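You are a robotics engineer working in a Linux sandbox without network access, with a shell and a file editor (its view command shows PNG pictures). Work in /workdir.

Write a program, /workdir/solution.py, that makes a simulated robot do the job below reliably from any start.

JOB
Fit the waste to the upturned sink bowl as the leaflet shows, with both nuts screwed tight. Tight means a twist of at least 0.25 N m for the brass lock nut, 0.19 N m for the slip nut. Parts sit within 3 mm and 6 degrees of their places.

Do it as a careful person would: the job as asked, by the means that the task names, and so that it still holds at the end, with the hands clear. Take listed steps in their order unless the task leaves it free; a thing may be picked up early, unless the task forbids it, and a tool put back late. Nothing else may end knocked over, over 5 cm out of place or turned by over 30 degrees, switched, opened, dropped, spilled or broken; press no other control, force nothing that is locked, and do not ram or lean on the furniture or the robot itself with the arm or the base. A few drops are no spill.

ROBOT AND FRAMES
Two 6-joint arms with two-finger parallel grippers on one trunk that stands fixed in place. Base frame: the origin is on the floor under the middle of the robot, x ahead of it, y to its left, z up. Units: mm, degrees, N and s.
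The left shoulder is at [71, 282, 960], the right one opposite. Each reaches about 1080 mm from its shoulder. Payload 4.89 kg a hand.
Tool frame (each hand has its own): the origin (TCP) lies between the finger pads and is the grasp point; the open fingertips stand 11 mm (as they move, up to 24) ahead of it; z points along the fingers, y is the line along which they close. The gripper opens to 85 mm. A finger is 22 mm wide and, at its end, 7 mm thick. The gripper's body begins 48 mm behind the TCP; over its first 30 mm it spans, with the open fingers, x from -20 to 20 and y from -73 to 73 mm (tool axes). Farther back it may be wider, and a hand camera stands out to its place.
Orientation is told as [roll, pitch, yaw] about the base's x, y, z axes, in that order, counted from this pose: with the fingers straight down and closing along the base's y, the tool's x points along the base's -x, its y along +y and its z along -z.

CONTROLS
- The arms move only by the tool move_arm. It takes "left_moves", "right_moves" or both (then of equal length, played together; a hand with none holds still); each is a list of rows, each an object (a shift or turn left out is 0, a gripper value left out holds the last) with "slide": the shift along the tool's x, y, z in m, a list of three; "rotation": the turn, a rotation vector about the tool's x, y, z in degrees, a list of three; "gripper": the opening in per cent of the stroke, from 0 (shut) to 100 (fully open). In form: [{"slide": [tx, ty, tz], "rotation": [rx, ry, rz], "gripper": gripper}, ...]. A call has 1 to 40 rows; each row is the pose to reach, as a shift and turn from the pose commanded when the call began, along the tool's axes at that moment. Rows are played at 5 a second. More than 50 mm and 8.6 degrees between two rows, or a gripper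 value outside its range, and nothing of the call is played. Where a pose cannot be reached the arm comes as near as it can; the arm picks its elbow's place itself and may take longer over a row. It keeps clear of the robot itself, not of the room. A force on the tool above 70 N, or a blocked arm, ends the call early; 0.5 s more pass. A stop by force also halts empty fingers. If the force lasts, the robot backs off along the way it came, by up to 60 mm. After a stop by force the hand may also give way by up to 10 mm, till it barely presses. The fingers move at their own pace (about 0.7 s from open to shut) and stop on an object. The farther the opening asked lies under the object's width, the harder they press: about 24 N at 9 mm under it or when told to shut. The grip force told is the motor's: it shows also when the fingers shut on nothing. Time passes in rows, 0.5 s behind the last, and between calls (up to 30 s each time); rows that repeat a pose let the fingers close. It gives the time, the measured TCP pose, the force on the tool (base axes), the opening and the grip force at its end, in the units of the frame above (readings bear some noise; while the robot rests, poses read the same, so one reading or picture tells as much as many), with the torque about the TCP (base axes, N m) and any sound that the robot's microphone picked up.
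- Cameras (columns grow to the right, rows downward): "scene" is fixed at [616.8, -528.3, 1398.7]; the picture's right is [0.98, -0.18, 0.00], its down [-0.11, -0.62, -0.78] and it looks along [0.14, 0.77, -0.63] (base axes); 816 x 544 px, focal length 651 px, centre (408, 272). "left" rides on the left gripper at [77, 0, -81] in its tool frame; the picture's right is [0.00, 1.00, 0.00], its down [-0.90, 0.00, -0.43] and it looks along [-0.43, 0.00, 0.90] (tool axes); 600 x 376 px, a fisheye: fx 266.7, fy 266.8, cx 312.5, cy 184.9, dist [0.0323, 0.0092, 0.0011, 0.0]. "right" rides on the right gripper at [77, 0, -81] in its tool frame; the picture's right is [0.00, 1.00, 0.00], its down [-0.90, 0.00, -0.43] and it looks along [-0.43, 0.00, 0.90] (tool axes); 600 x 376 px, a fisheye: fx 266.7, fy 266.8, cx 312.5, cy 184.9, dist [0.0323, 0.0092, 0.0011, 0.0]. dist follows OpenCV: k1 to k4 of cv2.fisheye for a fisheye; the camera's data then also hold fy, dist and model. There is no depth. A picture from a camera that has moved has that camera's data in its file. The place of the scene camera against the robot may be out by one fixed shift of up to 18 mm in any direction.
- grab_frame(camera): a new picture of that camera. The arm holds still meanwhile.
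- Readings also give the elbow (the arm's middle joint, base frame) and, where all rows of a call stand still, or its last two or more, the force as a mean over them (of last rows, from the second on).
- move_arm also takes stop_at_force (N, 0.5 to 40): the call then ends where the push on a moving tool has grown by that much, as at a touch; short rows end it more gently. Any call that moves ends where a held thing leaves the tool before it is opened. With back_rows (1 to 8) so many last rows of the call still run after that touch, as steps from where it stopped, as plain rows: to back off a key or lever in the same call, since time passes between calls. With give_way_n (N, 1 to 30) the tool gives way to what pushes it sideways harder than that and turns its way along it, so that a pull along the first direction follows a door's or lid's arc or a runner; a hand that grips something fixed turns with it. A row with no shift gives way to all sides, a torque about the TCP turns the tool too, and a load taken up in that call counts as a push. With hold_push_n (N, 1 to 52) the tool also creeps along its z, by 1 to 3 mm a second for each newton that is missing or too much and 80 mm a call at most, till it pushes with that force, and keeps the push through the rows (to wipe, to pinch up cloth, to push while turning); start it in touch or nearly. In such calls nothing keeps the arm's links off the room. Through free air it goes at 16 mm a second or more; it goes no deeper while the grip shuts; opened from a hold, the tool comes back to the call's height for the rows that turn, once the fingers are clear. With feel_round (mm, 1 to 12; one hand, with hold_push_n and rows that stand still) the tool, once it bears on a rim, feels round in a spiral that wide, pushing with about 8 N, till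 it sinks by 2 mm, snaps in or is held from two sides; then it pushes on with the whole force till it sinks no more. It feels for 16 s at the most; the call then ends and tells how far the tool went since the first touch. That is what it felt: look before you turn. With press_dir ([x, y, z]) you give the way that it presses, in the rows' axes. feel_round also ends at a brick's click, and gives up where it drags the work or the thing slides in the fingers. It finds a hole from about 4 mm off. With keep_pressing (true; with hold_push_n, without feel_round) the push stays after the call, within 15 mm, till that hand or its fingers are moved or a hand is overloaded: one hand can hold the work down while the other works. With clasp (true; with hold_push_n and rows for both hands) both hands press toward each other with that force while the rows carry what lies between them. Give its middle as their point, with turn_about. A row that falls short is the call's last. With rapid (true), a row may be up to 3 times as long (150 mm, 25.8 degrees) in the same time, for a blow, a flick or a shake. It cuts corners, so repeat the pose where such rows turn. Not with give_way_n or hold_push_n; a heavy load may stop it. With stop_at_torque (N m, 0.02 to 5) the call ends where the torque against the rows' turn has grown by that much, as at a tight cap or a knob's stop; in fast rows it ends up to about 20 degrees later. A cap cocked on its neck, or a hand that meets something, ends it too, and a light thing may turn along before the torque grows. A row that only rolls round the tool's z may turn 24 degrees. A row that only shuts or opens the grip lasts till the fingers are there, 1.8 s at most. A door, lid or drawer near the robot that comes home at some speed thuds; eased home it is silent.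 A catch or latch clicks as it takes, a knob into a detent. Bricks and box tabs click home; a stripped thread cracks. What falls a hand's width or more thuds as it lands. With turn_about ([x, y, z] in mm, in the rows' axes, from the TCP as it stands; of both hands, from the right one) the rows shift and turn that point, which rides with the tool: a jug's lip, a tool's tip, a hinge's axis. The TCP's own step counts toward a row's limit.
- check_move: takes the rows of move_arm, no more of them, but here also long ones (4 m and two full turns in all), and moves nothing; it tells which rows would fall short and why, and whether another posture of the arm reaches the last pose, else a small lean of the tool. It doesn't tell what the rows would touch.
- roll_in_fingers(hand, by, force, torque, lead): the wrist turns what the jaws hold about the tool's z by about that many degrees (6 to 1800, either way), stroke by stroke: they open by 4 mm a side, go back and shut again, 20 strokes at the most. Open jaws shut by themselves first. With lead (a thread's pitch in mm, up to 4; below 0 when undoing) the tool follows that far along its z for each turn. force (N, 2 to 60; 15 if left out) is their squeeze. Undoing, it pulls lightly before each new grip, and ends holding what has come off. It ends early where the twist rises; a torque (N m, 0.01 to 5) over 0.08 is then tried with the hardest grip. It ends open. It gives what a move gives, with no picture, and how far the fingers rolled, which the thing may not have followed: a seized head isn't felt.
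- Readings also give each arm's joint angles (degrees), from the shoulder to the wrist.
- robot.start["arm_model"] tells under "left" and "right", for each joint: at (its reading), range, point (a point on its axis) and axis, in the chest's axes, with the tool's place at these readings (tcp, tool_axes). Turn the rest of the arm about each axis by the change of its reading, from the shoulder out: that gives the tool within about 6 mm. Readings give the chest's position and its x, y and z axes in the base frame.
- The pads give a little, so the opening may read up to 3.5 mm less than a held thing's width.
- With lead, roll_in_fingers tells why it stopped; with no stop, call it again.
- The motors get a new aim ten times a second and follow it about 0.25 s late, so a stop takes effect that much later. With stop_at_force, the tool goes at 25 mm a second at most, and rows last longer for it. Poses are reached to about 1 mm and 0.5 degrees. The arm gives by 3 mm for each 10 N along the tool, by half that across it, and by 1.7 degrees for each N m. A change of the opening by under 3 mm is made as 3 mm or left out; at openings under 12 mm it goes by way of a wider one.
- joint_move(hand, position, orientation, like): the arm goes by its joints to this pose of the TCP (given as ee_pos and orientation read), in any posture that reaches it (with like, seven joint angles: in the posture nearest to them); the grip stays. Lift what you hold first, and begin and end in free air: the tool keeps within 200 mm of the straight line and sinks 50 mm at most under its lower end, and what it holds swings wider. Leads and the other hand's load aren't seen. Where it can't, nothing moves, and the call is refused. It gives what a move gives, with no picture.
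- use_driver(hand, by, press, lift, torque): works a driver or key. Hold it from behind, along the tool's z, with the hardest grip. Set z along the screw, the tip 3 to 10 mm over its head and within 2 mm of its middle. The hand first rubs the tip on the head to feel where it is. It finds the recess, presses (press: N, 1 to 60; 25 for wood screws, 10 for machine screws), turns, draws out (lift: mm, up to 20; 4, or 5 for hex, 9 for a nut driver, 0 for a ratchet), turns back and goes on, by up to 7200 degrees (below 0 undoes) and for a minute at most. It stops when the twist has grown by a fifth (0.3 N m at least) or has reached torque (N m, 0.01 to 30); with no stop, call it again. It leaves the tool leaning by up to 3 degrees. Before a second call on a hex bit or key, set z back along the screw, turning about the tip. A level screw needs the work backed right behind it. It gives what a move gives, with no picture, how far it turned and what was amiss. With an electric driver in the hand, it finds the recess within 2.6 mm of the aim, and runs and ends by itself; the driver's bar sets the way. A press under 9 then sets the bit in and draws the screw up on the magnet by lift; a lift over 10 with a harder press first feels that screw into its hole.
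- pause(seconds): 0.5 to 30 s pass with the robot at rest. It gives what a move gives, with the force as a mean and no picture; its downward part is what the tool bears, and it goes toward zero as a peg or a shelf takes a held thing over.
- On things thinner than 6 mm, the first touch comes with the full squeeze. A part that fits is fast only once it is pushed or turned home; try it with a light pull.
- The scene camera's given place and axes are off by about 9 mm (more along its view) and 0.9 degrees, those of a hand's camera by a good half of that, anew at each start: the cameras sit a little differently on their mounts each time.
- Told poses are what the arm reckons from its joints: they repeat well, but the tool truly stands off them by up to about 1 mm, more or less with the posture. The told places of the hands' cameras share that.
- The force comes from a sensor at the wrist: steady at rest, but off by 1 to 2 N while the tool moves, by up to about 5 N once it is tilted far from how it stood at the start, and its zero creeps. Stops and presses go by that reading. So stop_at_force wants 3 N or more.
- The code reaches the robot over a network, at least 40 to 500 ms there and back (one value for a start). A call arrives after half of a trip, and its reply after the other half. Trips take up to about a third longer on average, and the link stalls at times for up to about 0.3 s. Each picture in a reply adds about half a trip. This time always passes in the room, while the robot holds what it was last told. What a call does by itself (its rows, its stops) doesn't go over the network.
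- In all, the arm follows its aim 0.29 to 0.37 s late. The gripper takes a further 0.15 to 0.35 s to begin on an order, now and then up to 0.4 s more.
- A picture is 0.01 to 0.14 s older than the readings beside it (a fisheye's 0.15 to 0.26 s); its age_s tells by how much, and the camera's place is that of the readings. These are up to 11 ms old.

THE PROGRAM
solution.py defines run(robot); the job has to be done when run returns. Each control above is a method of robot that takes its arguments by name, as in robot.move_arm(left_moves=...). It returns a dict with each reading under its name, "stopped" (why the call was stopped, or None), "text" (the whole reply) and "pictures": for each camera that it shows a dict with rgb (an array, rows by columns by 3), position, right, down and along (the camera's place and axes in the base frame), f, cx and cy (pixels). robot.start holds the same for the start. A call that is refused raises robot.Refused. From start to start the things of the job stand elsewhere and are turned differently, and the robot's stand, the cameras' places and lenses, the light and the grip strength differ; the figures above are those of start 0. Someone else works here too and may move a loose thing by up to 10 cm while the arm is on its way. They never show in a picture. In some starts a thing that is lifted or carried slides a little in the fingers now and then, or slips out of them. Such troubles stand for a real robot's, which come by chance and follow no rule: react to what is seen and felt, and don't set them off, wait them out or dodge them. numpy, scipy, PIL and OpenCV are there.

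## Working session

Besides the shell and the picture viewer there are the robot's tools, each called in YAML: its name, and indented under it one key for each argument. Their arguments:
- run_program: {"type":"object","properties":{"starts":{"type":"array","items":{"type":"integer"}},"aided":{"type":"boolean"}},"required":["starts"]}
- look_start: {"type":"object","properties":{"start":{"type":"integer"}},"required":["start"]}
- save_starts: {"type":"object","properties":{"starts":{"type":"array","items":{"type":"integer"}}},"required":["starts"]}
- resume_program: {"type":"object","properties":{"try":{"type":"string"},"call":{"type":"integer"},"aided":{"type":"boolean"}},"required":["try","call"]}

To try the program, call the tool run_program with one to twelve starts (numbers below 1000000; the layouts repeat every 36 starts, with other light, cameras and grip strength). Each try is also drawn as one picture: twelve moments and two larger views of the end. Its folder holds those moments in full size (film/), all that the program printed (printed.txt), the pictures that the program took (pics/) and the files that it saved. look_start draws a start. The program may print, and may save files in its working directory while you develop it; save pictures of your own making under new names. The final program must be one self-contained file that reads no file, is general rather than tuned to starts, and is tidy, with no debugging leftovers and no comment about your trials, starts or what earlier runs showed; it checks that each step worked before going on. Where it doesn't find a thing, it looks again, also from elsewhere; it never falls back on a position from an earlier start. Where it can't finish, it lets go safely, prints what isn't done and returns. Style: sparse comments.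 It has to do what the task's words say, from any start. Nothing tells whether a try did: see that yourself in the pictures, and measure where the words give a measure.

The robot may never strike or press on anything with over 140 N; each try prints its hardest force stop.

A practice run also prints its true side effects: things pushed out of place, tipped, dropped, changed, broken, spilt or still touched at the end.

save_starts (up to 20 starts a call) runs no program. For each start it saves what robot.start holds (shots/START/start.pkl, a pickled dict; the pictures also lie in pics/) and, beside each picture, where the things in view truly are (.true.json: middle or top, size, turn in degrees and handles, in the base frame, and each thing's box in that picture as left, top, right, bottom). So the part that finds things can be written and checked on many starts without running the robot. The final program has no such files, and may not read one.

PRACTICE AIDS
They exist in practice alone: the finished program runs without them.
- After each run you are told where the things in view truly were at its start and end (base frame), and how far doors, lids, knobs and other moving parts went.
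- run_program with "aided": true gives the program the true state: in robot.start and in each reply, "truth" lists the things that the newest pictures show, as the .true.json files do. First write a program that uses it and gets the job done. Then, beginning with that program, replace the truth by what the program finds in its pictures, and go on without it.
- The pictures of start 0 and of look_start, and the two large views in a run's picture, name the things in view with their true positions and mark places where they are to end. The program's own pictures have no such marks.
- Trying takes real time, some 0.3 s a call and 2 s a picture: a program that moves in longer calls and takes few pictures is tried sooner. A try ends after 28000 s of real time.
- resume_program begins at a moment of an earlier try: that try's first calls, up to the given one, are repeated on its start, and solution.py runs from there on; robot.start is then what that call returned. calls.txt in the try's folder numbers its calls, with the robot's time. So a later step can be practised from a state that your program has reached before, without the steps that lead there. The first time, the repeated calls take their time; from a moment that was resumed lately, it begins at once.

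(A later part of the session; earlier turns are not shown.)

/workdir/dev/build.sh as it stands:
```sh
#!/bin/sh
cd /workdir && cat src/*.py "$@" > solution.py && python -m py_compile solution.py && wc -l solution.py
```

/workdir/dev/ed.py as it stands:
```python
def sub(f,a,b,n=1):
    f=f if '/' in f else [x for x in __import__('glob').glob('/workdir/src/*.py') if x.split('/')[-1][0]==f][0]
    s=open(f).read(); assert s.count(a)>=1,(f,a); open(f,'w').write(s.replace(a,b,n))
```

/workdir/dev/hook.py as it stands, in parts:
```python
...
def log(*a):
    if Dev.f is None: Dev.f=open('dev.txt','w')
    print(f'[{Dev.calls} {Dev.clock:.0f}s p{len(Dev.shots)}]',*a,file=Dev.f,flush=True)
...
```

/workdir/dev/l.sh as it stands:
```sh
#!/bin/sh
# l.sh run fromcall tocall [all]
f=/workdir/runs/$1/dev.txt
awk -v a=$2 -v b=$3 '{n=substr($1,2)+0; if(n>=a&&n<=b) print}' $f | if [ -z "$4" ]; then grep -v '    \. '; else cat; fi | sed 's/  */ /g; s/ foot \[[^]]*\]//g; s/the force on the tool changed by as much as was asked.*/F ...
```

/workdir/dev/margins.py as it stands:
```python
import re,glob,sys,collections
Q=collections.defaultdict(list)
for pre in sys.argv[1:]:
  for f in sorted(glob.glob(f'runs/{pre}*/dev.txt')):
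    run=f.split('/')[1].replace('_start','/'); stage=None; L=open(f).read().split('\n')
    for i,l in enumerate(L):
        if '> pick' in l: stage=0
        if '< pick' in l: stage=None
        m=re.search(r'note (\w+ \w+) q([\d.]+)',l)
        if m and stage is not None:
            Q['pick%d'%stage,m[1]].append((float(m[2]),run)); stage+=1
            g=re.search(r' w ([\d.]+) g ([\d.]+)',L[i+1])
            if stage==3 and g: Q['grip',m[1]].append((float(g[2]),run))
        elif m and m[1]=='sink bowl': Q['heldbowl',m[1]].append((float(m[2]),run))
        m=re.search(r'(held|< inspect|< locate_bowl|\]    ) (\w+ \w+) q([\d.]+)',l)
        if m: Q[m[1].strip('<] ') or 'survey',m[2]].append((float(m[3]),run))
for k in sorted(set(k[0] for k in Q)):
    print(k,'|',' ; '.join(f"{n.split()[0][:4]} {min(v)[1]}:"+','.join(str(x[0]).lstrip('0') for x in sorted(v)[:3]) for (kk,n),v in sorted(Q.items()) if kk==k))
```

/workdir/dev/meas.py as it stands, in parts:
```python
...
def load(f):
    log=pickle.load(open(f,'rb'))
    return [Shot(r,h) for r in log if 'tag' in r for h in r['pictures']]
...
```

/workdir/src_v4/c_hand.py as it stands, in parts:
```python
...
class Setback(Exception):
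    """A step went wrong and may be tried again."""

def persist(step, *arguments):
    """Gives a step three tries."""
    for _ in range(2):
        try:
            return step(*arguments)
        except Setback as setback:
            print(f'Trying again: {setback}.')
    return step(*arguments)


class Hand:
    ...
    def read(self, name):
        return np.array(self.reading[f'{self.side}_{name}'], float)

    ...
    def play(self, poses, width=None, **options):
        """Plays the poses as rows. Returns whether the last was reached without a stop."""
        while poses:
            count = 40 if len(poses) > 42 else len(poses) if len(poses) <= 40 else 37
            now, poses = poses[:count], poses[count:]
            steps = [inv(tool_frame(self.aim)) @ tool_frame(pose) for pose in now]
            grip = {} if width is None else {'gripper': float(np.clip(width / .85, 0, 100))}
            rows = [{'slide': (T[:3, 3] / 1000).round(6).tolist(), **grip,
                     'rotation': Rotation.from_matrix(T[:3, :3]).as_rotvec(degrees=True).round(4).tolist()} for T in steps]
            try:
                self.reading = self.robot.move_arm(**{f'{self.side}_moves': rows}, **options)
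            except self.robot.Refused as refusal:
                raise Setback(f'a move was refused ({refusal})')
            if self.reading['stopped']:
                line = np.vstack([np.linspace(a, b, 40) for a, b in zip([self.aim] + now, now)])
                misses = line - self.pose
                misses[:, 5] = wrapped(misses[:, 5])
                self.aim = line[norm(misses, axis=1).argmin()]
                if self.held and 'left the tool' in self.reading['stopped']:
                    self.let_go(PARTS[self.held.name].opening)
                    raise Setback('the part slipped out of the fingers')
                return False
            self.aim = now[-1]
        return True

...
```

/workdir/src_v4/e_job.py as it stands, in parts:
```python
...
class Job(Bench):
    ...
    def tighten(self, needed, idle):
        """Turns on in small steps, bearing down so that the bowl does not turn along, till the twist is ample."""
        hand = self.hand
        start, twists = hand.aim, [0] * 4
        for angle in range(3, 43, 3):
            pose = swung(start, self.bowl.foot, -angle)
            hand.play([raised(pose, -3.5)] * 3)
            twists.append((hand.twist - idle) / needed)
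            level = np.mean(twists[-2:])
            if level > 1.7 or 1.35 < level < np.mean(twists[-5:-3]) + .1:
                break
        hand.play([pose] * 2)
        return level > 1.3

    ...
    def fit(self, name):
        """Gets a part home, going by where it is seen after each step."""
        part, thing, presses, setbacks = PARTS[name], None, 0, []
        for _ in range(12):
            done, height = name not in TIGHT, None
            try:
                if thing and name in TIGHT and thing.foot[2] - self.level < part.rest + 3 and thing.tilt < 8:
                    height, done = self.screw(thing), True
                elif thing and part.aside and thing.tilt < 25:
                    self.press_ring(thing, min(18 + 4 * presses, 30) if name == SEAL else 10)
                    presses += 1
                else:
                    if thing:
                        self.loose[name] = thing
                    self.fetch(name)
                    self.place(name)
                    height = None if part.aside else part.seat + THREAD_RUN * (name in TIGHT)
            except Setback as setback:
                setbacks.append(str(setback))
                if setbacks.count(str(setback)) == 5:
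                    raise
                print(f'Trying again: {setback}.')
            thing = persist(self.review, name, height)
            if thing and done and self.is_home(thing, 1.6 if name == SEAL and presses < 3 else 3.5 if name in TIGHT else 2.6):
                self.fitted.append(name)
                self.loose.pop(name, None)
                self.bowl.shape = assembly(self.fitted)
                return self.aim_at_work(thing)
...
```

View /workdir/runs/032_start114/film.png

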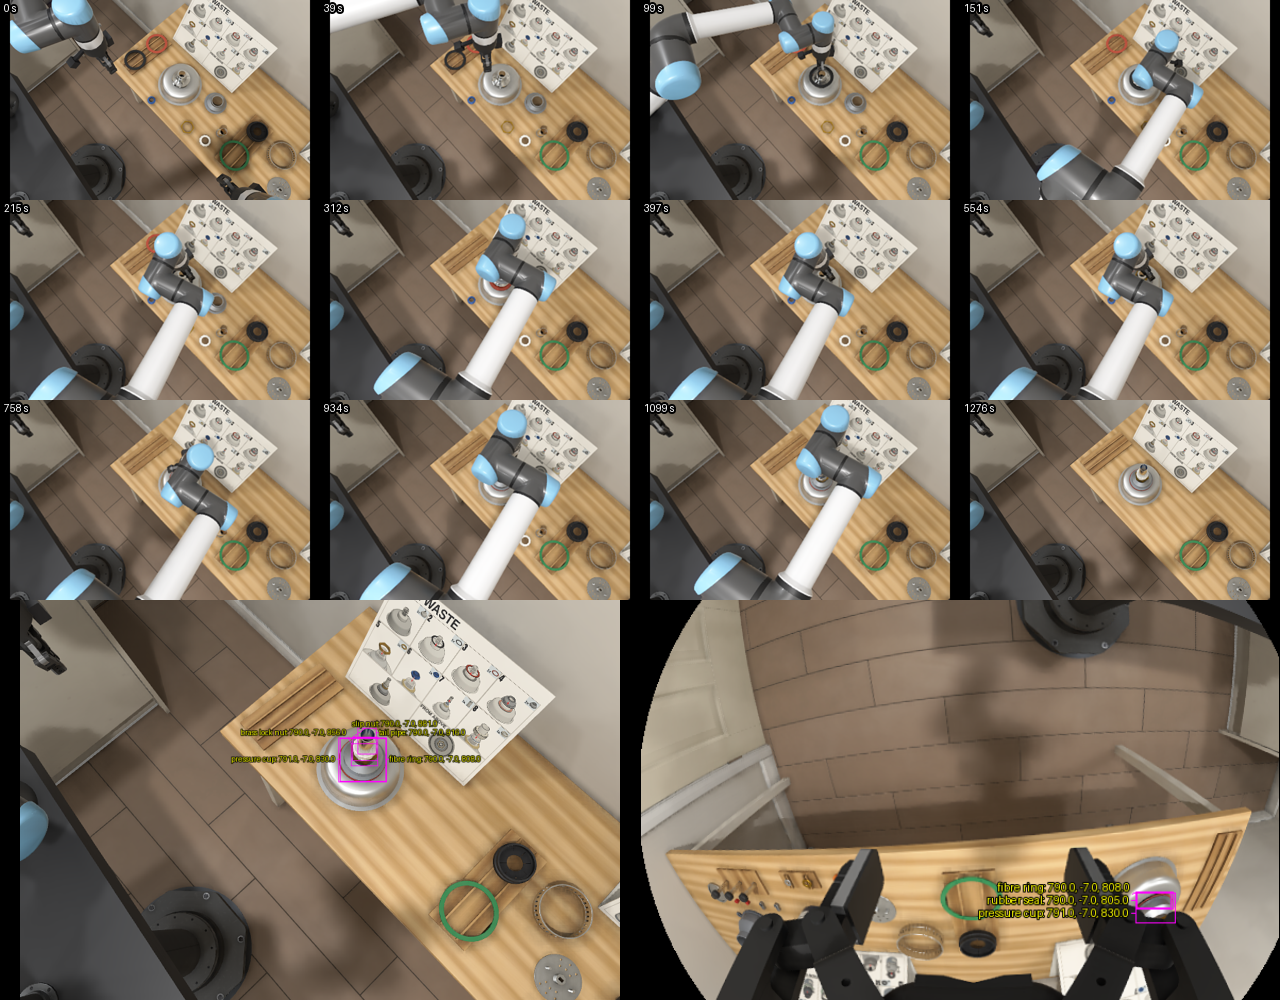

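```bash
cd /workdir && W=200 dev/l.sh 032_start114 312 350 all | head -60; echo ...; W=200 dev/l.sh 032_start114 432 448 all
```

```text
[312 785s p86] . r 9 [780.4, -313.1, 886.1] [0.1, 0.2, 12.7] F [-0.16, -0.63, -0.68] T [0.04, -0.06, 0.01] w 84.6 g 0.1 
[313 785s p87] note tail pipe q0.77 tilt 0.2
[314 788s p87] . r 3 [780.3, -313.1, 886.2] [0.1, 0.2, 12.7] F [-0.64, -0.72, -0.64] T [0.04, -0.11, 0.01] w 46.0 g 0.0 
[315 790s p87] . r 4 [780.8, -313.0, 838.8] [0.1, 0.2, 12.7] F [0.56, -0.07, -0.12] T [-0.03, 0.09, 0.0] w 46.0 g 0.2 
[316 790s p88] note tail pipe q0.86 tilt 0.2
[317 793s p88] . r 10 {'stop_at_force': 4} [780.7, -313.1, 802.3] [0.1, 0.2, 12.7] F [-0.15, -0.73, -0.28] T [0.11, 0.0, 0.01] w 46.0 g 0.1 
[318 793s p89] note tail pipe q0.90 tilt 0.2
[319 796s p89] . r 3 [780.7, -313.1, 802.3] [0.0, 0.2, 12.7] F [-0.15, -0.86, -0.04] T [0.11, 0.02, 0.0] w 32.4 g 19.5 
[320 798s p89] . r 5 [780.8, -312.9, 831.9] [0.0, 0.1, 12.7] F [-0.12, -0.58, -0.78] T [0.04, 0.0, -0.01] w 27.7 g 0.0 stopped in row 5 (right hand): the held thing left the tool; the commanded pose i
[321 800s p89] . r 3 [780.7, -312.9, 831.8] [0.0, 0.1, 12.7] F [0.11, -0.69, -0.56] T [0.11, 0.06, -0.01] w 46.4 g 0.1 
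[321 800s p89] < pick SETBACK the part slipped out of the fingers
[322 802s p89] . r 3 [780.6, -313.1, 848.8] [0.0, 0.1, 12.7] F [-0.24, -0.79, -1.07] T [0.13, -0.02, -0.01] w 46.4 g 0.1 
[323 805s p89] . r 14 [788.2, -8.8, 961.5] [0.2, -18.1, -5.3] F [0.56, -1.49, -0.29] T [0.21, 0.04, 0.09] w 85.0 g 0.0 
[324 807s p89] . r 3 [789.4, -7.2, 961.5] [0.2, -18.1, -5.3] F [0.43, -1.95, -0.18] T [0.26, 0.05, 0.09] w 85.0 g 0.0 
[326 811s p90] . r 13 [790.7, -6.9, 961.7] [0.3, -18.1, 64.2] F [1.82, -1.45, -0.18] T [0.21, 0.27, 0.13] w 85.0 g 0.0 
[327 811s p91] < locate_bowl sink bowl q0.83 tilt 0.0
[327 811s p91] > find ['tail pipe']
[328 816s p91] . r 13 [766.0, -20.5, 1009.7] [-0.3, 0.2, 4.0] F [-0.66, -0.76, -0.87] T [0.07, -0.08, 0.03] w 33.9 g 0.0 
[330 820s p92] . r 11 [760.6, -53.6, 1044.2] [0.1, 0.0, 54.1] F [-0.33, -0.34, -0.18] T [-0.02, -0.05, -0.01] w 59.3 g 0.0 
[332 823s p93] . r 8 [714.8, -57.9, 1062.7] [0.0, 0.1, 29.0] F [0.1, -0.15, -0.5] T [0.0, 0.06, -0.01] w 85.0 g 0.0 
[333 823s p94] > discover []
[333 823s p94] > identify ['tail pipe']
[334 828s p94] . r 14 [761.9, -327.0, 917.1] [0.0, 0.1, 43.5] F [0.1, -0.53, -1.22] T [0.12, -0.12, 0.01] w 85.0 g 0.1 
[336 832s p95] . r 13 [756.2, -298.5, 916.9] [-0.1, 0.0, -26.1] F [0.0, -0.72, -0.69] T [0.09, 0.01, -0.01] w 85.0 g 0.0 
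[337 832s p96] < identify tail pipe q0.79 tilt 0.2 2s
[337 832s p96] < find tail pipe q0.79 tilt 0.2 3s
[337 832s p96] < choose_grasp right pose [ 779. -311. 802. -0. 0. 9.] lean 0 stop None 0.1s
[338 838s p96] . r 13 [788.9, -6.6, 962.5] [0.0, -17.9, -5.3] F [0.52, -2.24, 0.0] T [0.33, 0.03, 0.13] w 85.0 g 0.1 
[340 842s p97] . r 13 [790.6, -6.5, 962.3] [0.2, -18.0, 64.5] F [1.75, -1.38, -0.02] T [0.17, 0.26, 0.11] w 85.0 g 0.1 
[341 842s p98] < locate_bowl sink bowl q0.85 tilt 0.0
[341 842s p98] < inspect flanged washer q0.91 tilt 0.1 0s
[341 842s p98] > pick ['tail pipe']
[342 846s p98] . r 13 [779.2, -310.5, 888.0] [-0.1, 0.4, 9.1] F [0.08, -0.28, -0.91] T [-0.01, -0.02, 0.01] w 85.0 g 0.1 
[343 846s p99] note tail pipe q0.79 tilt 0.2
[344 849s p99] . r 3 [779.2, -310.5, 888.2] [-0.1, 0.4, 9.1] F [-0.11, -0.33, -0.25] T [0.06, -0.03, 0.0] w 46.0 g 0.0 
[345 851s p99] . r 4 [779.0, -310.3, 840.3] [-0.1, 0.4, 9.1] F [0.25, -0.48, -1.18] T [0.08, 0.02, 0.01] w 46.0 g 0.2 
[346 851s p100] note tail pipe q0.90 tilt 0.2
[347 854s p100] . r 10 {'stop_at_force': 4} [778.9, -310.4, 803.6] [-0.1, 0.4, 9.1] F [0.07, -0.58, -0.56] T [0.04, 0.0, 0.0] w 46.0 g 0.2 
[348 854s p101] note tail pipe q0.90 tilt 0.2
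[349 857s p101] . r 3 [778.9, -310.4, 803.7] [-0.1, 0.4, 9.1] F [0.07, -0.61, -0.48] T [0.07, -0.04, 0.0] w 31.6 g 19.4 
[350 858s p101] . r 5 [778.9, -310.3, 833.2] [-0.1, 0.4, 9.1] F [-0.37, -0.56, -0.75] T [0.04, -0.02, -0.03] w 27.3 g 0.0 stopped in row 5 (right hand): the held thing left the tool; the commanded pos
...
[432 1022s p134] < locate_bowl sink bowl q0.84 tilt 0.0
[432 1022s p134] < inspect flanged washer q0.91 tilt 0.3 0s
[432 1022s p134] > pick ['tail pipe']
[433 1027s p134] . r 13 [782.3, -312.3, 886.4] [0.0, 0.3, 3.8] F [0.56, -0.57, -0.78] T [0.08, 0.11, 0.01] w 84.6 g 0.1 
[434 1027s p135] note tail pipe q0.79 tilt 0.2
[435 1029s p135] . r 3 [782.3, -312.3, 886.5] [0.0, 0.3, 3.8] F [0.6, -0.44, -0.22] T [0.05, 0.09, 0.01] w 46.0 g 0.1 
[436 1031s p135] . r 4 [782.1, -311.9, 838.8] [0.0, 0.3, 3.8] F [0.47, -0.49, -0.91] T [0.06, -0.01, 0.02] w 46.0 g 0.0 
[437 1031s p136] note tail pipe q0.93 tilt 0.2
[438 1034s p136] . r 10 {'stop_at_force': 4} [782.1, -311.7, 802.1] [0.0, 0.3, 3.8] F [-0.15, -0.5, -0.89] T [0.04, -0.04, 0.02] w 46.0 g 0.1 
[439 1034s p137] note tail pipe q0.94 tilt 0.2
[440 1038s p137] . r 3 [782.2, -311.7, 802.2] [0.0, 0.3, 3.8] F [-0.25, -0.73, -0.91] T [0.04, -0.05, 0.02] w 32.4 g 20.0 
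[441 1040s p137] . r 5 [782.3, -311.8, 832.3] [0.0, 0.3, 3.8] F [-0.26, -0.23, -0.88] T [0.01, -0.04, 0.0] w 32.4 g 19.8 
[442 1041s p137] . r 3 [780.8, -312.1, 832.9] [-0.4, -0.1, 3.8] F [0.06, -0.65, -1.39] T [0.09, 0.03, -0.01] w 32.4 g 20.3 
[442 1041s p137] < pick True
[442 1041s p137] > place ['tail pipe']
[443 1048s p137] . r 31 [789.0, -6.1, 973.9] [0.0, 0.2, 29.8] F [-0.32, -0.56, -1.54] T [0.07, -0.03, 0.0] w 32.4 g 19.1 
[444 1050s p137] . r 3 [790.5, -5.8, 974.8] [0.0, 0.2, 29.8] F [-0.23, -0.43, -0.99] T [-0.02, 0.0, 0.0] w 32.4 g 18.8 
[445 1050s p138] note tail pipe q0.70 tilt 0.1
[445 1050s p138] note sink bowl q0.82 tilt 0.0
[445 1050s p138] held tail pipe q0.70 tilt 0.1 in tool [ 0.93 -0.21 63.19]
[446 1052s p138] . r 4 [791.0, -5.3, 958.9] [0.0, 0.2, 29.8] F [-0.06, -0.46, -1.0] T [0.05, -0.02, 0.03] w 32.4 g 19.0 
[447 1055s p138] . r 10 {'stop_at_force': 3.5} [790.6, -5.6, 947.2] [0.0, 0.2, 29.8] F [0.1, -0.89, -1.01] T [0.11, -0.05, 0.01] w 32.4 g 19.5 
[448 1057s p138] . r 3 {'stop_at_force': 3.5} [790.6, -5.5, 946.7] [0.0, 0.2, 29.8] F [0.04, -0.05, 0.68] T [0.03, -0.04, 0.0] w 32.4 g 18.6 
```

```bash
cd /workdir && python - <<'E'
import pickle,cv2,numpy as np
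d=pickle.load(open('runs/032_start114/log.pkl','rb'))
L=d['log']
idx=[88,100,112,124,136,137]
ims=[cv2.imdecode(L[i]['pic']['rgb'],1)[...,::-1] for i in idx]
print([L[i]['call'] for i in idx])
cv2.imwrite('v/p114.png',np.vstack([np.hstack(ims[i:i+2]) for i in (0,2,4)]))
E
```

```text
[318, 348, 377, 407, 439, 445]
```

View /workdir/v/p114.png

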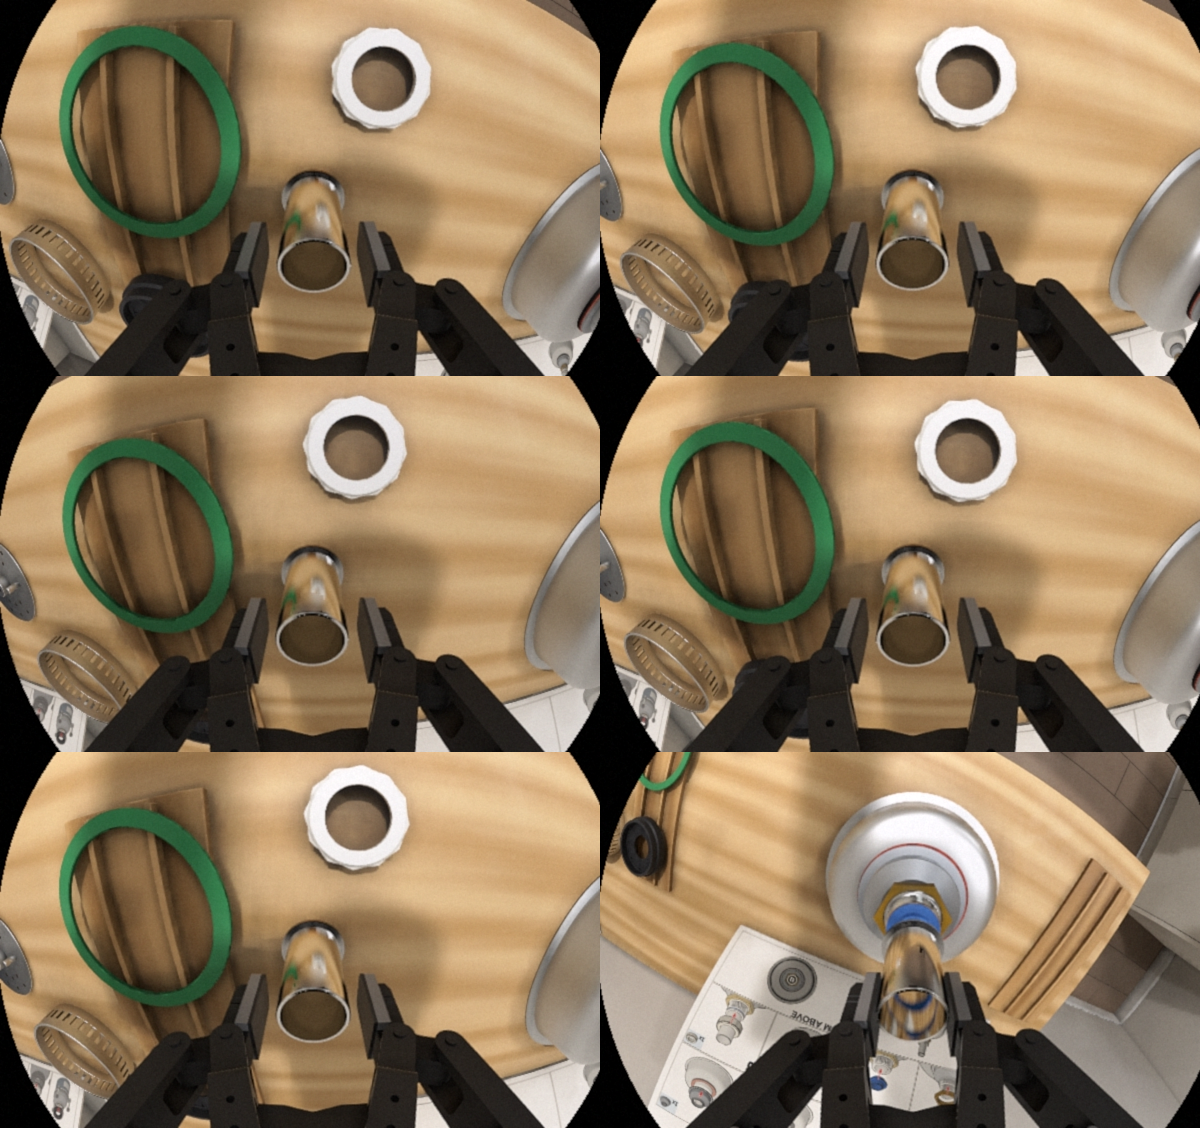

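```bash
cd /workdir && n=$(grep -n "> tighten" runs/032_start115/dev.txt | tail -1 | cut -d: -f1); sed -n "$((n-9)),$((n+18))p" runs/032_start115/dev.txt | sed 's/  */ /g' | cut -c1-190; cat dev/sum.py; grep -l -i "crack" runs/*/dev.txt | head
```

```text
[289 710s p58] . r 18 {'stop_at_torque': 0.15} [880.2, -86.4, 913.2] [-0.2, -0.1, -38.0] F [-0.4, 0.4, 2.8] T [-0.03, -0.11, 0.04] w 52.5 g 29.9 
[290 712s p58] . r 3 [880.0, -86.3, 912.2] [-0.2, -0.1, -38.0] F [-0.33, 0.36, 0.42] T [-0.06, -0.04, -0.01] w 67.2 g 0.1 
[291 716s p58] . r 18 [880.0, -86.8, 913.7] [-0.1, -0.1, 82.1] F [-0.45, 0.17, -0.16] T [-0.08, -0.02, 0.0] w 67.6 g 0.3 
[292 718s p58] . r 3 [879.9, -86.8, 913.8] [-0.1, -0.1, 82.0] F [-0.27, 0.18, 0.22] T [-0.07, -0.05, -0.01] w 52.5 g 29.2 
[293 722s p58] . r 18 {'stop_at_torque': 0.15} [879.9, -86.6, 913.0] [0.0, -0.1, -38.0] F [0.0, 0.2, 2.7] T [0.01, -0.08, 0.04] w 52.5 g 29.5 
[294 725s p58] . r 3 [879.9, -86.5, 911.9] [0.0, -0.1, -38.0] F [-0.54, 0.28, 0.87] T [-0.05, -0.11, 0.0] w 67.6 g 0.0 
[295 729s p58] . r 18 [880.0, -86.5, 913.8] [-0.2, -0.1, 82.0] F [-0.77, 0.22, -0.33] T [-0.04, -0.12, 0.0] w 67.6 g 0.0 
[296 731s p58] . r 3 [880.0, -86.5, 913.9] [-0.2, -0.1, 82.0] F [-0.72, 0.18, -0.08] T [-0.05, -0.1, -0.01] w 52.5 g 30.0 
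[297 735s p58] . r 18 {'stop_at_torque': 0.15} [880.1, -86.6, 913.3] [-0.1, -0.2, -20.1] F [0.2, 0.4, 1.0] T [0.01, -0.08, -0.18] w 52.5 g 29.6 stopped in row 17 (right hand): the torque gre
[297 735s p58] > tighten []
[298 736s p58] . r 3 [880.1, -86.6, 913.3] [0.0, -0.2, -21.4] F [-0.61, -0.19, 5.11] T [0.01, -0.04, 0.21] w 52.5 g 30.0 
[299 738s p58] . r 3 [880.0, -86.7, 913.3] [0.1, -0.3, -24.3] F [-0.55, -0.17, 6.95] T [-0.03, 0.0, 0.22] w 52.5 g 29.5 
[300 739s p58] . r 3 [880.0, -86.7, 913.3] [0.2, -0.3, -27.3] F [-0.44, -0.15, 6.71] T [-0.05, -0.02, 0.29] w 52.5 g 29.9 
[301 740s p58] . r 3 [879.9, -86.7, 913.1] [0.3, -0.2, -30.4] F [-0.65, -0.29, 6.79] T [-0.02, 0.01, 0.32] w 52.5 g 30.3 
[302 742s p58] . r 3 [879.9, -86.6, 913.1] [0.2, -0.3, -33.2] F [-1.81, -1.05, 4.83] T [0.13, -0.02, 0.29] w 52.5 g 30.2 
[303 743s p58] . r 3 [879.9, -86.7, 913.1] [0.3, -0.3, -36.3] F [-1.09, -0.74, 4.9] T [0.01, -0.06, 0.34] w 52.5 g 29.8 
[304 744s p58] . r 3 [880.3, -86.4, 913.0] [0.2, -0.1, -38.8] F [-0.29, -0.44, 4.84] T [0.04, -0.12, 0.62] w 52.1 g 29.8 
[305 746s p58] . r 2 [880.5, -86.1, 913.2] [0.1, 0.0, -39.1] F [-1.0, -0.1, -0.4] T [0.03, -0.17, 0.46] w 52.1 g 29.7 
[305 746s p58] < tighten True
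[306 748s p58] . r 3 [880.0, -86.3, 913.0] [0.1, 0.0, -40.1] F [-0.3, 0.16, -0.15] T [-0.04, -0.03, 0.0] w 67.2 g 0.0 
[306 748s p58] < screw 133.41881633784013
[307 750s p58] . r 7 [879.8, -86.7, 1004.0] [2.3, -1.7, -40.2] F [-0.91, -0.01, -0.4] T [-0.02, -0.12, -0.02] w 67.2 g 0.1 
[308 752s p58] . r 9 [879.9, -86.9, 1029.9] [-0.3, -18.2, -11.7] F [-0.63, -0.6, -0.33] T [0.04, -0.14, 0.04] w 85.3 g 0.0 
[309 754s p58] . r 3 [879.9, -86.6, 1027.4] [0.2, -18.0, -12.9] F [-0.75, -0.49, -0.42] T [0.02, -0.15, 0.04] w 85.3 g 0.0 
[311 757s p59] . r 13 [881.0, -86.1, 1027.9] [0.2, -18.3, 57.2] F [-1.21, 0.67, -0.42] T [-0.09, -0.19, -0.08] w 85.3 g 0.0 
[312 757s p60] < locate_bowl sink bowl q0.60 foot [880.61 -85.79 747.95] tilt 0.0
[312 757s p60] < inspect slip nut q0.73 foot [879.88 -86.06 881.8 ] tilt 0.1 0s
[313 759s p60] . r 3 [881.0, -86.1, 1028.0] [0.2, -18.3, 57.2] F [-1.2, 0.67, -0.56] T [-0.09, -0.18, -0.06] w 85.3 g 0.0 
# one line per run: truth check of the end state, times, events
import sys,glob,re,pickle,numpy as np
Z={'rubber seal':66,'fibre ring':69,'pressure cup':91.5,'brass lock nut':118,'flanged washer':143.5,'tail pipe':177,'slip nut':142}
for pre in sys.argv[1:]:
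  for d in sorted(glob.glob(f'/workdir/runs/{pre}*')):
    try: txt=open(d+'/dev.txt').read(); T=pickle.load(open(d+'/log.pkl','rb'))['truth']
    except Exception: print(d,'no log'); continue
    s=d.split('_start')[1]
    if T:
        b=np.array(T['upturned sink bowl']['centre'])-[0,0,71]
        e=[(np.linalg.norm(T[n]['centre']-b-[0,0,z]),min(T[n]['tilt'],180-T[n]['tilt']),n) for n,z in Z.items() if n in T]
        s+=f" worst {max(e)[0]:.1f}mm {max(e)[2][:5]} tilt {max(x[1] for x in e)} flipped {[n for n in Z if n in T and T[n]['tilt']>90] or ''}"
    t=[int(m[1]) for m in re.finditer(r' (\d+)s p\d+\] (> fit|real)',txt)]
    ev={k:txt.count(v) for k,v in dict(slip='left the tool',miss='pick False',press='> press_ring',held='    held',find='> find [',reach='REACH',tight='> tighten').items()}
    tw=[max([float(x) for x in re.findall(r'T \[[^,]*,[^,]*, ([^\]]*)\]',m)]) for m in re.findall(r'> tighten.*?< tighten',txt,re.S)]
    print(s,np.diff([0]+t).tolist(),' '.join(f'{k}{v}' for k,v in ev.items() if v),tw,txt.strip().split('real')[-1][:30])
```

```bash
cd /workdir && python - <<'E'
import re,glob,numpy as np
for d in sorted(glob.glob('runs/03[02]*')+glob.glob('runs/026*')):
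    txt=open(d+'/dev.txt').read()
    for m in re.findall(r'([^\n]*\n[^\n]*\n[^\n]*\n[^\n]*> tighten.*?< tighten)',txt,re.S):
        print(d[-3:],' '.join('%3d'%(100*float(x)) for x in re.findall(r'T \[[^,]*,[^,]*, ([^\]]*)\]',m)))
E
```

```text
100  -1  -3 -24  26  27  32  33  39  43  42  36
100  -1  -1 -19  21  22  28  26  30  33  32
101   3   3 -17  25  37  41  27  36  42  12
101   1   0 -18  21  23  27  27  34  36  34
102  -1  -3 -25  28  27  32  41  45  32
102  -1   0 -20  23  23  28  34  33
103   1   1 -32  56  47  38
103   1   2 -19  27  30  35  36  35
104   1   5  12   9   7  10   8  10  10  10   7  10   7   9  10   7   6   1
104   2   2 -17  24  20  34  36  34  39  45  53  37
104   3   3 -16  24  30  33  34  36  36  31
105  -1   3 -23  32  34  35  35  39  42  50  16
105   0  -1 -20  18  26  28  34  34  32
106   0   2 -26  30  35  39  38  41  44  53  42
106  -1  -1 -17  20  27  30  31  35  36
107  -1  -5 -27  26  33  37  38  38  47  32
107  -2  -3 -22  20  26  27  32  34  33
108  -1  -3 -24  28  35  36  34  38  40  44  43
108   1   0 -18  23  27  31  34  36  34
109  -2  -3 -31  28  26  32  35  38  46  37
109  -2  -3 -20  17  22  17  28  32  34  33
110  -1   1  11  11  21  20  22  27  31  35  44  44  30
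110  -2  -4 -18  16  23  26  28  34  30
111  -1  -6  18  20  21  26  28  34  36  40  43  28
111  -1   1 -23  22  26  32  31  33
112   0   4 -28  30  34  37  38  43  42  50  32
112   1   0 -20  20  26  28  34  34  34
113  -3  -6 -22  19  27  27  28  37  37  39  43  35
113  -3  -5 -25  18  18  23  28  30  31  28
114   0   0  12  17  21  23  27  31  32  35  42  43  40  50  38
114  -1  -1 -14  20  24  27  32  35  32
115   0  -3 -22  25  27  25  38  48  25
115   0  -1 -18  21  22  28  32  28  34  62  46
116   2  -3 -21  11  22  16  16  28  36  47  51  38
116  -3  -1 -17  19  23  28  30  25
117  -5  -8  -7   1   1  -2  25  32  33  38  40  37
117  -4  -6 -22  16  14  23  28  32  26
118   2  -1 -22  21  28  27  42  43  43  49  28
118   1   2 -14  22  24  30  33  39  39
119   0   1  13   9  17  25  30  26  30  32  41  42  40  53  13
119   0   0 -20  23  27  30  34  33  24
120   1   1 -23  26  24  30  31  45  35  41  55  27
120   1   1 -17  22  26  32  33  35  36
121  -1   5  17  15  13  17  27  20  23  28  36  41  39  51  23
121  -3  -3 -19  20  23  27  31  33  34
```

```bash
cd /workdir && python - <<'E'
exec(open('dev/ed.py').read())
sub('e','''            level = np.mean(twists[-2:])
            if level > 1.7 or 1.35 < level < np.mean(twists[-5:-3]) + .1:''','''            level = min(twists[-2:])
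            if level > 1.6 or 1.35 < level < min(twists[-5:-3]) + .1:''')
sub('c','''def persist(''','''class Slip(Setback):
    """A part fell out of the fingers."""


def persist(''')
sub('c',"raise Setback('the part slipped out of the fingers')","raise Slip('the part slipped out of the fingers')")
sub('e',"for _ in range(12):","for _ in range(20):")
sub('e',"if setbacks.count(str(setback)) == 5:","if setbacks.count(str(setback)) == 5 and not isinstance(setback, Slip):")
import re,glob,numpy as np
for d in sorted(glob.glob('runs/03[02]*')+glob.glob('runs/026*')):
    txt=open(d+'/dev.txt').read()
    ms=re.findall(r'([^\n]*\n[^\n]*\n[^\n]*\n[^\n]*> tighten.*?< tighten)',txt,re.S)
    for i,m in enumerate(ms):
        v=[float(x) for x in re.findall(r'T \[[^,]*,[^,]*, ([^\]]*)\]',m)]
        need=.19 if i==len(ms)-1 else .25; tw=[0]*4; s='later'
        for k,x in enumerate(v[3:-1]):
            tw.append((x-v[0])/need); l=min(tw[-2:])
            if l>1.6 or 1.35<l<min(tw[-5:-3])+.1: s=f'{k+1-len(v[3:-1])}:{l:.2f}'; break
        print(s,end=' ')
E
```

```text
0:1.72 0:1.63 later 0:1.74 0:1.68 later 0:1.84 0:1.79 later 0:1.72 -1:1.63 0:1.72 0:1.79 -1:1.64 -1:1.63 later 0:1.79 0:1.64 0:1.74 later 0:1.79 0:1.80 later 0:1.64 0:1.68 -1:1.68 0:1.74 0:1.68 -1:1.63 -2:1.68 0:1.74 later 0:1.79 0:1.80 0:1.68 0:1.72 0:1.68 -1:1.64 0:1.68 -2:1.64 0:1.74 later -1:1.63 later 0:1.79 
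```

```bash
cd /workdir && cp -r src src_v5 && dev/build.sh dev/hook.py && python -m pyflakes solution.py 2>&1 | head
```

```text
1396 solution.py
python3.13: No module named pyflakes
```

run_program:
  starts: [122,123,124,125,126,127,128,129]

```text
start 122: the program ran to its end; ended at 763 s after 294 calls; force stops 0; side effects: none; picture: runs/033_start122/film.png
truly, at the start (base frame, mm): rubber seal middle [711.0, 440.0, 762.0], turned -73.0 degrees; fibre ring middle [849.0, 482.0, 761.0], turned -73.0 degrees; pressure cup middle [931.0, 27.0, 766.0], turned -82.0 degrees; flanged washer middle [678.0, 109.0, 754.0], turned -88.0 degrees; tail pipe middle [828.0, 21.0, 777.0], turned 13.0 degrees; brass lock nut middle [749.0, 41.0, 749.0], turned -96.0 degrees; slip nut middle [782.0, -62.0, 753.0], turned -112.0 degrees; ring board middle [780.0, 461.0, 752.0], turned -73.0 degrees; upturned sink bowl middle [826.0, 229.0, 815.0], turned -82.0 degrees; chamber gasket middle [822.0, -191.0, 762.0], turned -82.0 degrees
truly, at the end (base frame, mm): rubber seal middle [826.0, 228.0, 810.0], turned -96.0 degrees; fibre ring middle [826.0, 228.0, 813.0], turned -96.0 degrees; pressure cup middle [825.0, 229.0, 836.0], turned -77.0 degrees; tail pipe middle [824.0, 229.0, 921.0], turned 27.0 degrees; brass lock nut middle [825.0, 229.0, 862.0], turned -133.0 degrees; slip nut middle [825.0, 229.0, 886.0], turned -97.0 degrees

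start 123: the program ran to its end; ended at 749 s after 331 calls; force stops 0; side effects: none; picture: runs/033_start123/film.png
truly, at the start (base frame, mm): rubber seal middle [827.0, 59.0, 752.0], turned -102.0 degrees; fibre ring middle [968.0, 30.0, 751.0], turned -102.0 degrees; pressure cup middle [908.0, -415.0, 755.0], turned -105.0 degrees; flanged washer middle [815.0, -395.0, 743.0], turned 77.0 degrees; tail pipe middle [723.0, -307.0, 766.0], turned 30.0 degrees; brass lock nut middle [812.0, -326.0, 739.0], turned -102.0 degrees; slip nut middle [738.0, -450.0, 742.0], turned -166.0 degrees; chamber gasket middle [727.0, -570.0, 752.0], turned -102.0 degrees; gasket board middle [801.0, -585.0, 742.0], turned -102.0 degrees; splash guard middle [879.0, -602.0, 761.0], turned -102.0 degrees; knurled hub nut middle [619.0, -787.0, 745.0], turned -102.0 degrees
truly, at the end (base frame, mm): rubber seal middle [881.0, -178.0, 800.0], turned -89.0 degrees; fibre ring middle [881.0, -179.0, 803.0], turned -87.0 degrees; pressure cup middle [881.0, -179.0, 825.0], turned -90.0 degrees; flanged washer middle [880.0, -179.0, 877.0], turned 94.0 degrees; tail pipe middle [880.0, -178.0, 911.0], turned 37.0 degrees; brass lock nut middle [880.0, -178.0, 851.0], turned -163.0 degrees; slip nut middle [880.0, -178.0, 876.0], turned -159.0 degrees

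start 124: the program ran to its end; ended at 749 s after 314 calls; force stops 0; side effects: none; picture: runs/033_start124/film.png
truly, at the start (base frame, mm): rubber seal middle [429.0, 91.0, 749.0], turned -32.0 degrees; fibre ring middle [505.0, 214.0, 748.0], turned -32.0 degrees; pressure cup middle [895.0, -13.0, 752.0], turned -40.0 degrees; flanged washer middle [789.0, -59.0, 740.0], turned -32.0 degrees; tail pipe middle [600.0, -97.0, 763.0], turned 25.0 degrees; brass lock nut middle [746.0, -126.0, 736.0], turned -62.0 degrees; slip nut middle [816.0, -200.0, 739.0], turned -92.0 degrees; sink waste leaflet middle [788.0, 260.0, 863.0], turned -32.0 degrees; upturned sink bowl middle [659.0, 54.0, 802.0], turned -32.0 degrees; chamber gasket middle [977.0, -221.0, 749.0], turned -32.0 degrees; ring board middle [467.0, 152.0, 739.0], turned -32.0 degrees; gasket board middle [1016.0, -157.0, 739.0], turned -32.0 degrees
truly, at the end (base frame, mm): rubber seal middle [661.0, 55.0, 797.0], turned -44.0 degrees; fibre ring middle [660.0, 55.0, 800.0], turned -114.0 degrees; pressure cup middle [661.0, 55.0, 822.0], turned -34.0 degrees; flanged washer middle [660.0, 55.0, 874.0], turned -23.0 degrees; tail pipe middle [661.0, 54.0, 908.0], turned 34.0 degrees; brass lock nut middle [660.0, 55.0, 849.0], turned -72.0 degrees; slip nut middle [660.0, 55.0, 873.0], turned -77.0 degrees

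start 125: the program ran to its end; ended at 891 s after 408 calls; force stops 0; side effects: none; picture: runs/033_start125/film.png
truly, at the start (base frame, mm): rubber seal middle [696.0, 206.0, 760.0], turned -85.0 degrees; fibre ring middle [840.0, 219.0, 759.0], turned -85.0 degrees; pressure cup middle [823.0, -226.0, 763.0], turned -98.0 degrees; flanged washer middle [595.0, -37.0, 751.0], turned -157.0 degrees; tail pipe middle [717.0, -290.0, 774.0], turned -53.0 degrees; brass lock nut middle [707.0, -190.0, 747.0], turned -163.0 degrees; slip nut middle [612.0, -280.0, 750.0], turned 63.0 degrees; chamber gasket middle [665.0, -412.0, 760.0], turned -96.0 degrees; ring board middle [768.0, 212.0, 750.0], turned -85.0 degrees; upturned sink bowl middle [770.0, -5.0, 813.0], turned -96.0 degrees; gasket board middle [740.0, -419.0, 750.0], turned -96.0 degrees
truly, at the end (base frame, mm): rubber seal middle [772.0, -6.0, 808.0], turned -115.0 degrees; fibre ring middle [771.0, -5.0, 811.0], turned -38.0 degrees; pressure cup middle [771.0, -5.0, 833.0], turned -84.0 degrees; flanged washer middle [771.0, -5.0, 885.0], turned -151.0 degrees; tail pipe middle [772.0, -6.0, 919.0], turned -33.0 degrees; brass lock nut middle [771.0, -6.0, 860.0], turned -90.0 degrees; slip nut middle [771.0, -6.0, 884.0], turned 95.0 degrees; chamber gasket middle [665.0, -412.0, 760.0], turned -96.0 degrees
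Trying again: the part slipped out of the fingers.
Trying again: the part slipped out of the fingers.
Trying again: the part slipped out of the fingers.

start 126: the program ran to its end; ended at 869 s after 343 calls; force stops 0; side effects: none; picture: runs/033_start126/film.png
truly, at the start (base frame, mm): rubber seal middle [711.0, 81.0, 751.0], turned -93.0 degrees; fibre ring middle [855.0, 75.0, 750.0], turned -93.0 degrees; pressure cup middle [831.0, -421.0, 755.0], turned -14.0 degrees; flanged washer middle [698.0, -299.0, 743.0], turned -80.0 degrees; tail pipe middle [720.0, -387.0, 766.0], turned -32.0 degrees; brass lock nut middle [605.0, -301.0, 738.0], turned 68.0 degrees; slip nut middle [620.0, -406.0, 742.0], turned -46.0 degrees; chamber gasket middle [642.0, -536.0, 751.0], turned -99.0 degrees; gasket board middle [716.0, -548.0, 741.0], turned -99.0 degrees; knurled hub nut middle [544.0, -758.0, 744.0], turned -99.0 degrees
truly, at the end (base frame, mm): rubber seal middle [776.0, -138.0, 799.0], turned -84.0 degrees; fibre ring middle [776.0, -138.0, 802.0], turned -102.0 degrees; pressure cup middle [776.0, -138.0, 825.0], turned 8.0 degrees; flanged washer middle [776.0, -138.0, 877.0], turned -68.0 degrees; tail pipe middle [775.0, -138.0, 910.0], turned -10.0 degrees; brass lock nut middle [776.0, -138.0, 851.0], turned 22.0 degrees; slip nut middle [776.0, -138.0, 875.0], turned -38.0 degrees; chamber gasket middle [642.0, -536.0, 751.0], turned -99.0 degrees
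Trying again: the part slipped out of the fingers.

start 127: the program ran to its end; ended at 767 s after 323 calls; force stops 0; side effects: none; picture: runs/033_start127/film.png
truly, at the start (base frame, mm): rubber seal middle [698.0, 219.0, 762.0], turned -105.0 degrees; fibre ring middle [837.0, 181.0, 761.0], turned -105.0 degrees; pressure cup middle [791.0, -248.0, 766.0], turned -70.0 degrees; flanged washer middle [606.0, -29.0, 753.0], turned -138.0 degrees; tail pipe middle [648.0, -268.0, 777.0], turned 81.0 degrees; brass lock nut middle [657.0, -185.0, 749.0], turned -73.0 degrees; slip nut middle [578.0, -278.0, 753.0], turned -27.0 degrees; chamber gasket middle [643.0, -429.0, 762.0], turned -97.0 degrees; gasket board middle [718.0, -438.0, 752.0], turned -97.0 degrees; splash guard middle [797.0, -448.0, 771.0], turned -97.0 degrees; upturned sink bowl middle [760.0, -25.0, 815.0], turned -97.0 degrees; ring board middle [767.0, 200.0, 752.0], turned -105.0 degrees; grind ring middle [776.0, -592.0, 761.0], turned -97.0 degrees; knurled hub nut middle [554.0, -654.0, 755.0], turned -97.0 degrees; steel turntable middle [650.0, -666.0, 754.0], turned -97.0 degrees
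truly, at the end (base frame, mm): rubber seal middle [762.0, -25.0, 810.0], turned -123.0 degrees; fibre ring middle [761.0, -24.0, 813.0], turned -120.0 degrees; pressure cup middle [761.0, -24.0, 835.0], turned -53.0 degrees; flanged washer middle [761.0, -24.0, 887.0], turned -149.0 degrees; tail pipe middle [761.0, -25.0, 921.0], turned 92.0 degrees; brass lock nut middle [761.0, -24.0, 862.0], turned -90.0 degrees; slip nut middle [761.0, -24.0, 886.0], turned 3.0 degrees; chamber gasket middle [643.0, -429.0, 762.0], turned -97.0 degrees; knurled hub nut middle [554.0, -654.0, 755.0], turned -97.0 degrees

start 128: the program ran to its end; ended at 1002 s after 427 calls; force stops 0; side effects: none; picture: runs/033_start128/film.png
truly, at the start (base frame, mm): rubber seal middle [766.0, 194.0, 768.0], turned -87.0 degrees; fibre ring middle [910.0, 201.0, 767.0], turned -87.0 degrees; pressure cup middle [960.0, -269.0, 771.0], turned -78.0 degrees; flanged washer middle [970.0, -163.0, 759.0], turned -77.0 degrees; tail pipe middle [840.0, -290.0, 782.0], turned -19.0 degrees; brass lock nut middle [751.0, -182.0, 755.0], turned 29.0 degrees; slip nut middle [762.0, -302.0, 758.0], turned -77.0 degrees; chamber gasket middle [828.0, -426.0, 768.0], turned -87.0 degrees; ring board middle [838.0, 197.0, 758.0], turned -87.0 degrees
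truly, at the end (base frame, mm): rubber seal middle [874.0, -8.0, 816.0], turned -130.0 degrees; fibre ring middle [874.0, -9.0, 819.0], turned -71.0 degrees; pressure cup middle [874.0, -10.0, 841.0], turned -63.0 degrees; flanged washer middle [874.0, -9.0, 893.0], turned -71.0 degrees; tail pipe middle [874.0, -9.0, 927.0], turned 0.0 degrees; brass lock nut middle [874.0, -9.0, 868.0], turned 27.0 degrees; slip nut middle [874.0, -9.0, 892.0], turned -64.0 degrees
Trying again: the part slipped out of the fingers.

start 129: the program ran to its end; ended at 736 s after 311 calls; force stops 0; side effects: none; picture: runs/033_start129/film.png
truly, at the start (base frame, mm): rubber seal middle [840.0, 161.0, 764.0], turned -98.0 degrees; fibre ring middle [982.0, 141.0, 763.0], turned -98.0 degrees; pressure cup middle [928.0, -289.0, 767.0], turned -97.0 degrees; flanged washer middle [830.0, -272.0, 755.0], turned -96.0 degrees; tail pipe middle [712.0, -294.0, 778.0], turned -130.0 degrees; brass lock nut middle [724.0, -220.0, 751.0], turned 91.0 degrees; slip nut middle [726.0, -62.0, 754.0], turned 75.0 degrees
truly, at the end (base frame, mm): rubber seal middle [886.0, -74.0, 812.0], turned -147.0 degrees; fibre ring middle [884.0, -75.0, 814.0], turned -146.0 degrees; pressure cup middle [885.0, -74.0, 837.0], turned -88.0 degrees; flanged washer middle [885.0, -74.0, 889.0], turned -84.0 degrees; tail pipe middle [885.0, -74.0, 923.0], turned -118.0 degrees; brass lock nut middle [885.0, -74.0, 863.0], turned 15.0 degrees; slip nut middle [885.0, -74.0, 888.0], turned 86.0 degrees
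```

```bash
cd /workdir; python dev/sum.py 033; python dev/margins.py 033 2>&1 | tail -30 | cut -c1-200
```

```text
122 [37, 147, 43, 49, 198, 44, 47, 198] press1 held7 tight2 [0.47, 0.37]  867 cpu 44 MB 287
123 [35, 141, 39, 43, 176, 70, 39, 206] miss1 press1 held11 find1 tight2 [0.48, 0.34]  875 cpu 52 MB 323
124 [33, 167, 53, 58, 177, 38, 40, 183] press2 held7 tight2 [0.54, 0.34]  829 cpu 48 MB 282
125 [33, 158, 97, 56, 233, 37, 103, 174] slip3 press1 held7 find3 tight2 [0.46, 0.32]  960 cpu 74 MB 332
126 [37, 251, 67, 48, 187, 45, 46, 188] slip1 press1 held7 find1 tight2 [0.48, 0.32]  936 cpu 60 MB 313
127 [34, 184, 39, 57, 177, 38, 57, 181] press3 held7 find1 tight2 [0.45, 0.35]  879 cpu 52 MB 326
128 [36, 163, 69, 47, 256, 44, 65, 322] slip1 press1 held7 find2 tight2 [0.47, 0.32]  1071 cpu 55 MB 327
129 [34, 150, 80, 42, 176, 39, 40, 175] press2 held7 tight2 [0.51, 0.35]  838 cpu 48 MB 282
grip | fibr 033/124:17.6,18.2,18.6 ; flan 033/128:16.8,17.5,18.4 ; lock 033/128:17.6,17.7,18.4 ; pres 033/125:18.2,18.3,19.5 ; rubb 033/126:13.2,13.3,14.6 ; slip 033/128:17.6,18.1,18.3 ; tail 033/128:
held | fibr 033/129:.74,.76,.77 ; flan 033/123:.76,.77,.78 ; lock 033/124:.9,.91,.91 ; pres 033/124:.75,.76,.81 ; rubb 033/128:.79,.8,.8 ; slip 033/124:.73,.73,.77 ; tail 033/124:.69,.71,.73
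heldbowl | sink 033/124:.66,.69,.7
inspect | fibr 033/129:.85,.91,.93 ; flan 033/125:.85,.86,.88 ; lock 033/124:.83,.85,.86 ; pres 033/124:.66,.69,.72 ; rubb 033/125:.75,.75,.76 ; slip 033/123:.62,.62,.63 ; tail 033/122:.7,.71,.75
locate_bowl | sink 033/125:.55,.56,.56
pick0 | fibr 033/129:.91,.93,.93 ; flan 033/126:.83,.86,.89 ; lock 033/122:.9,.92,.94 ; pres 033/128:.87,.88,.88 ; rubb 033/124:.83,.84,.85 ; slip 033/126:.88,.88,.89 ; tail 033/122:.75,.76,.79
pick1 | fibr 033/123:.8,.86,.88 ; flan 033/125:.81,.81,.82 ; lock 033/122:.91,.93,.94 ; pres 033/122:.86,.86,.86 ; rubb 033/124:.79,.8,.81 ; slip 033/123:.0,.87,.89 ; tail 033/122:.79,.82,.83
pick2 | fibr 033/123:.81,.82,.82 ; flan 033/125:.67,.69,.73 ; lock 033/125:.9,.92,.93 ; pres 033/122:.82,.84,.86 ; rubb 033/124:.7,.82,.84 ; slip 033/128:.81,.84,.86 ; tail 033/122:.83,.85,.86
survey | fibr 033/129:.87,.88,.88 ; flan 033/127:.74,.75,.77 ; gree 033/129:.88,.9,.92 ; lock 033/124:.84,.87,.87 ; pres 033/123:.87,.87,.88 ; rubb 033/127:.81,.82,.83 ; slip 033/125:.85,.9,.91 ; spla
```

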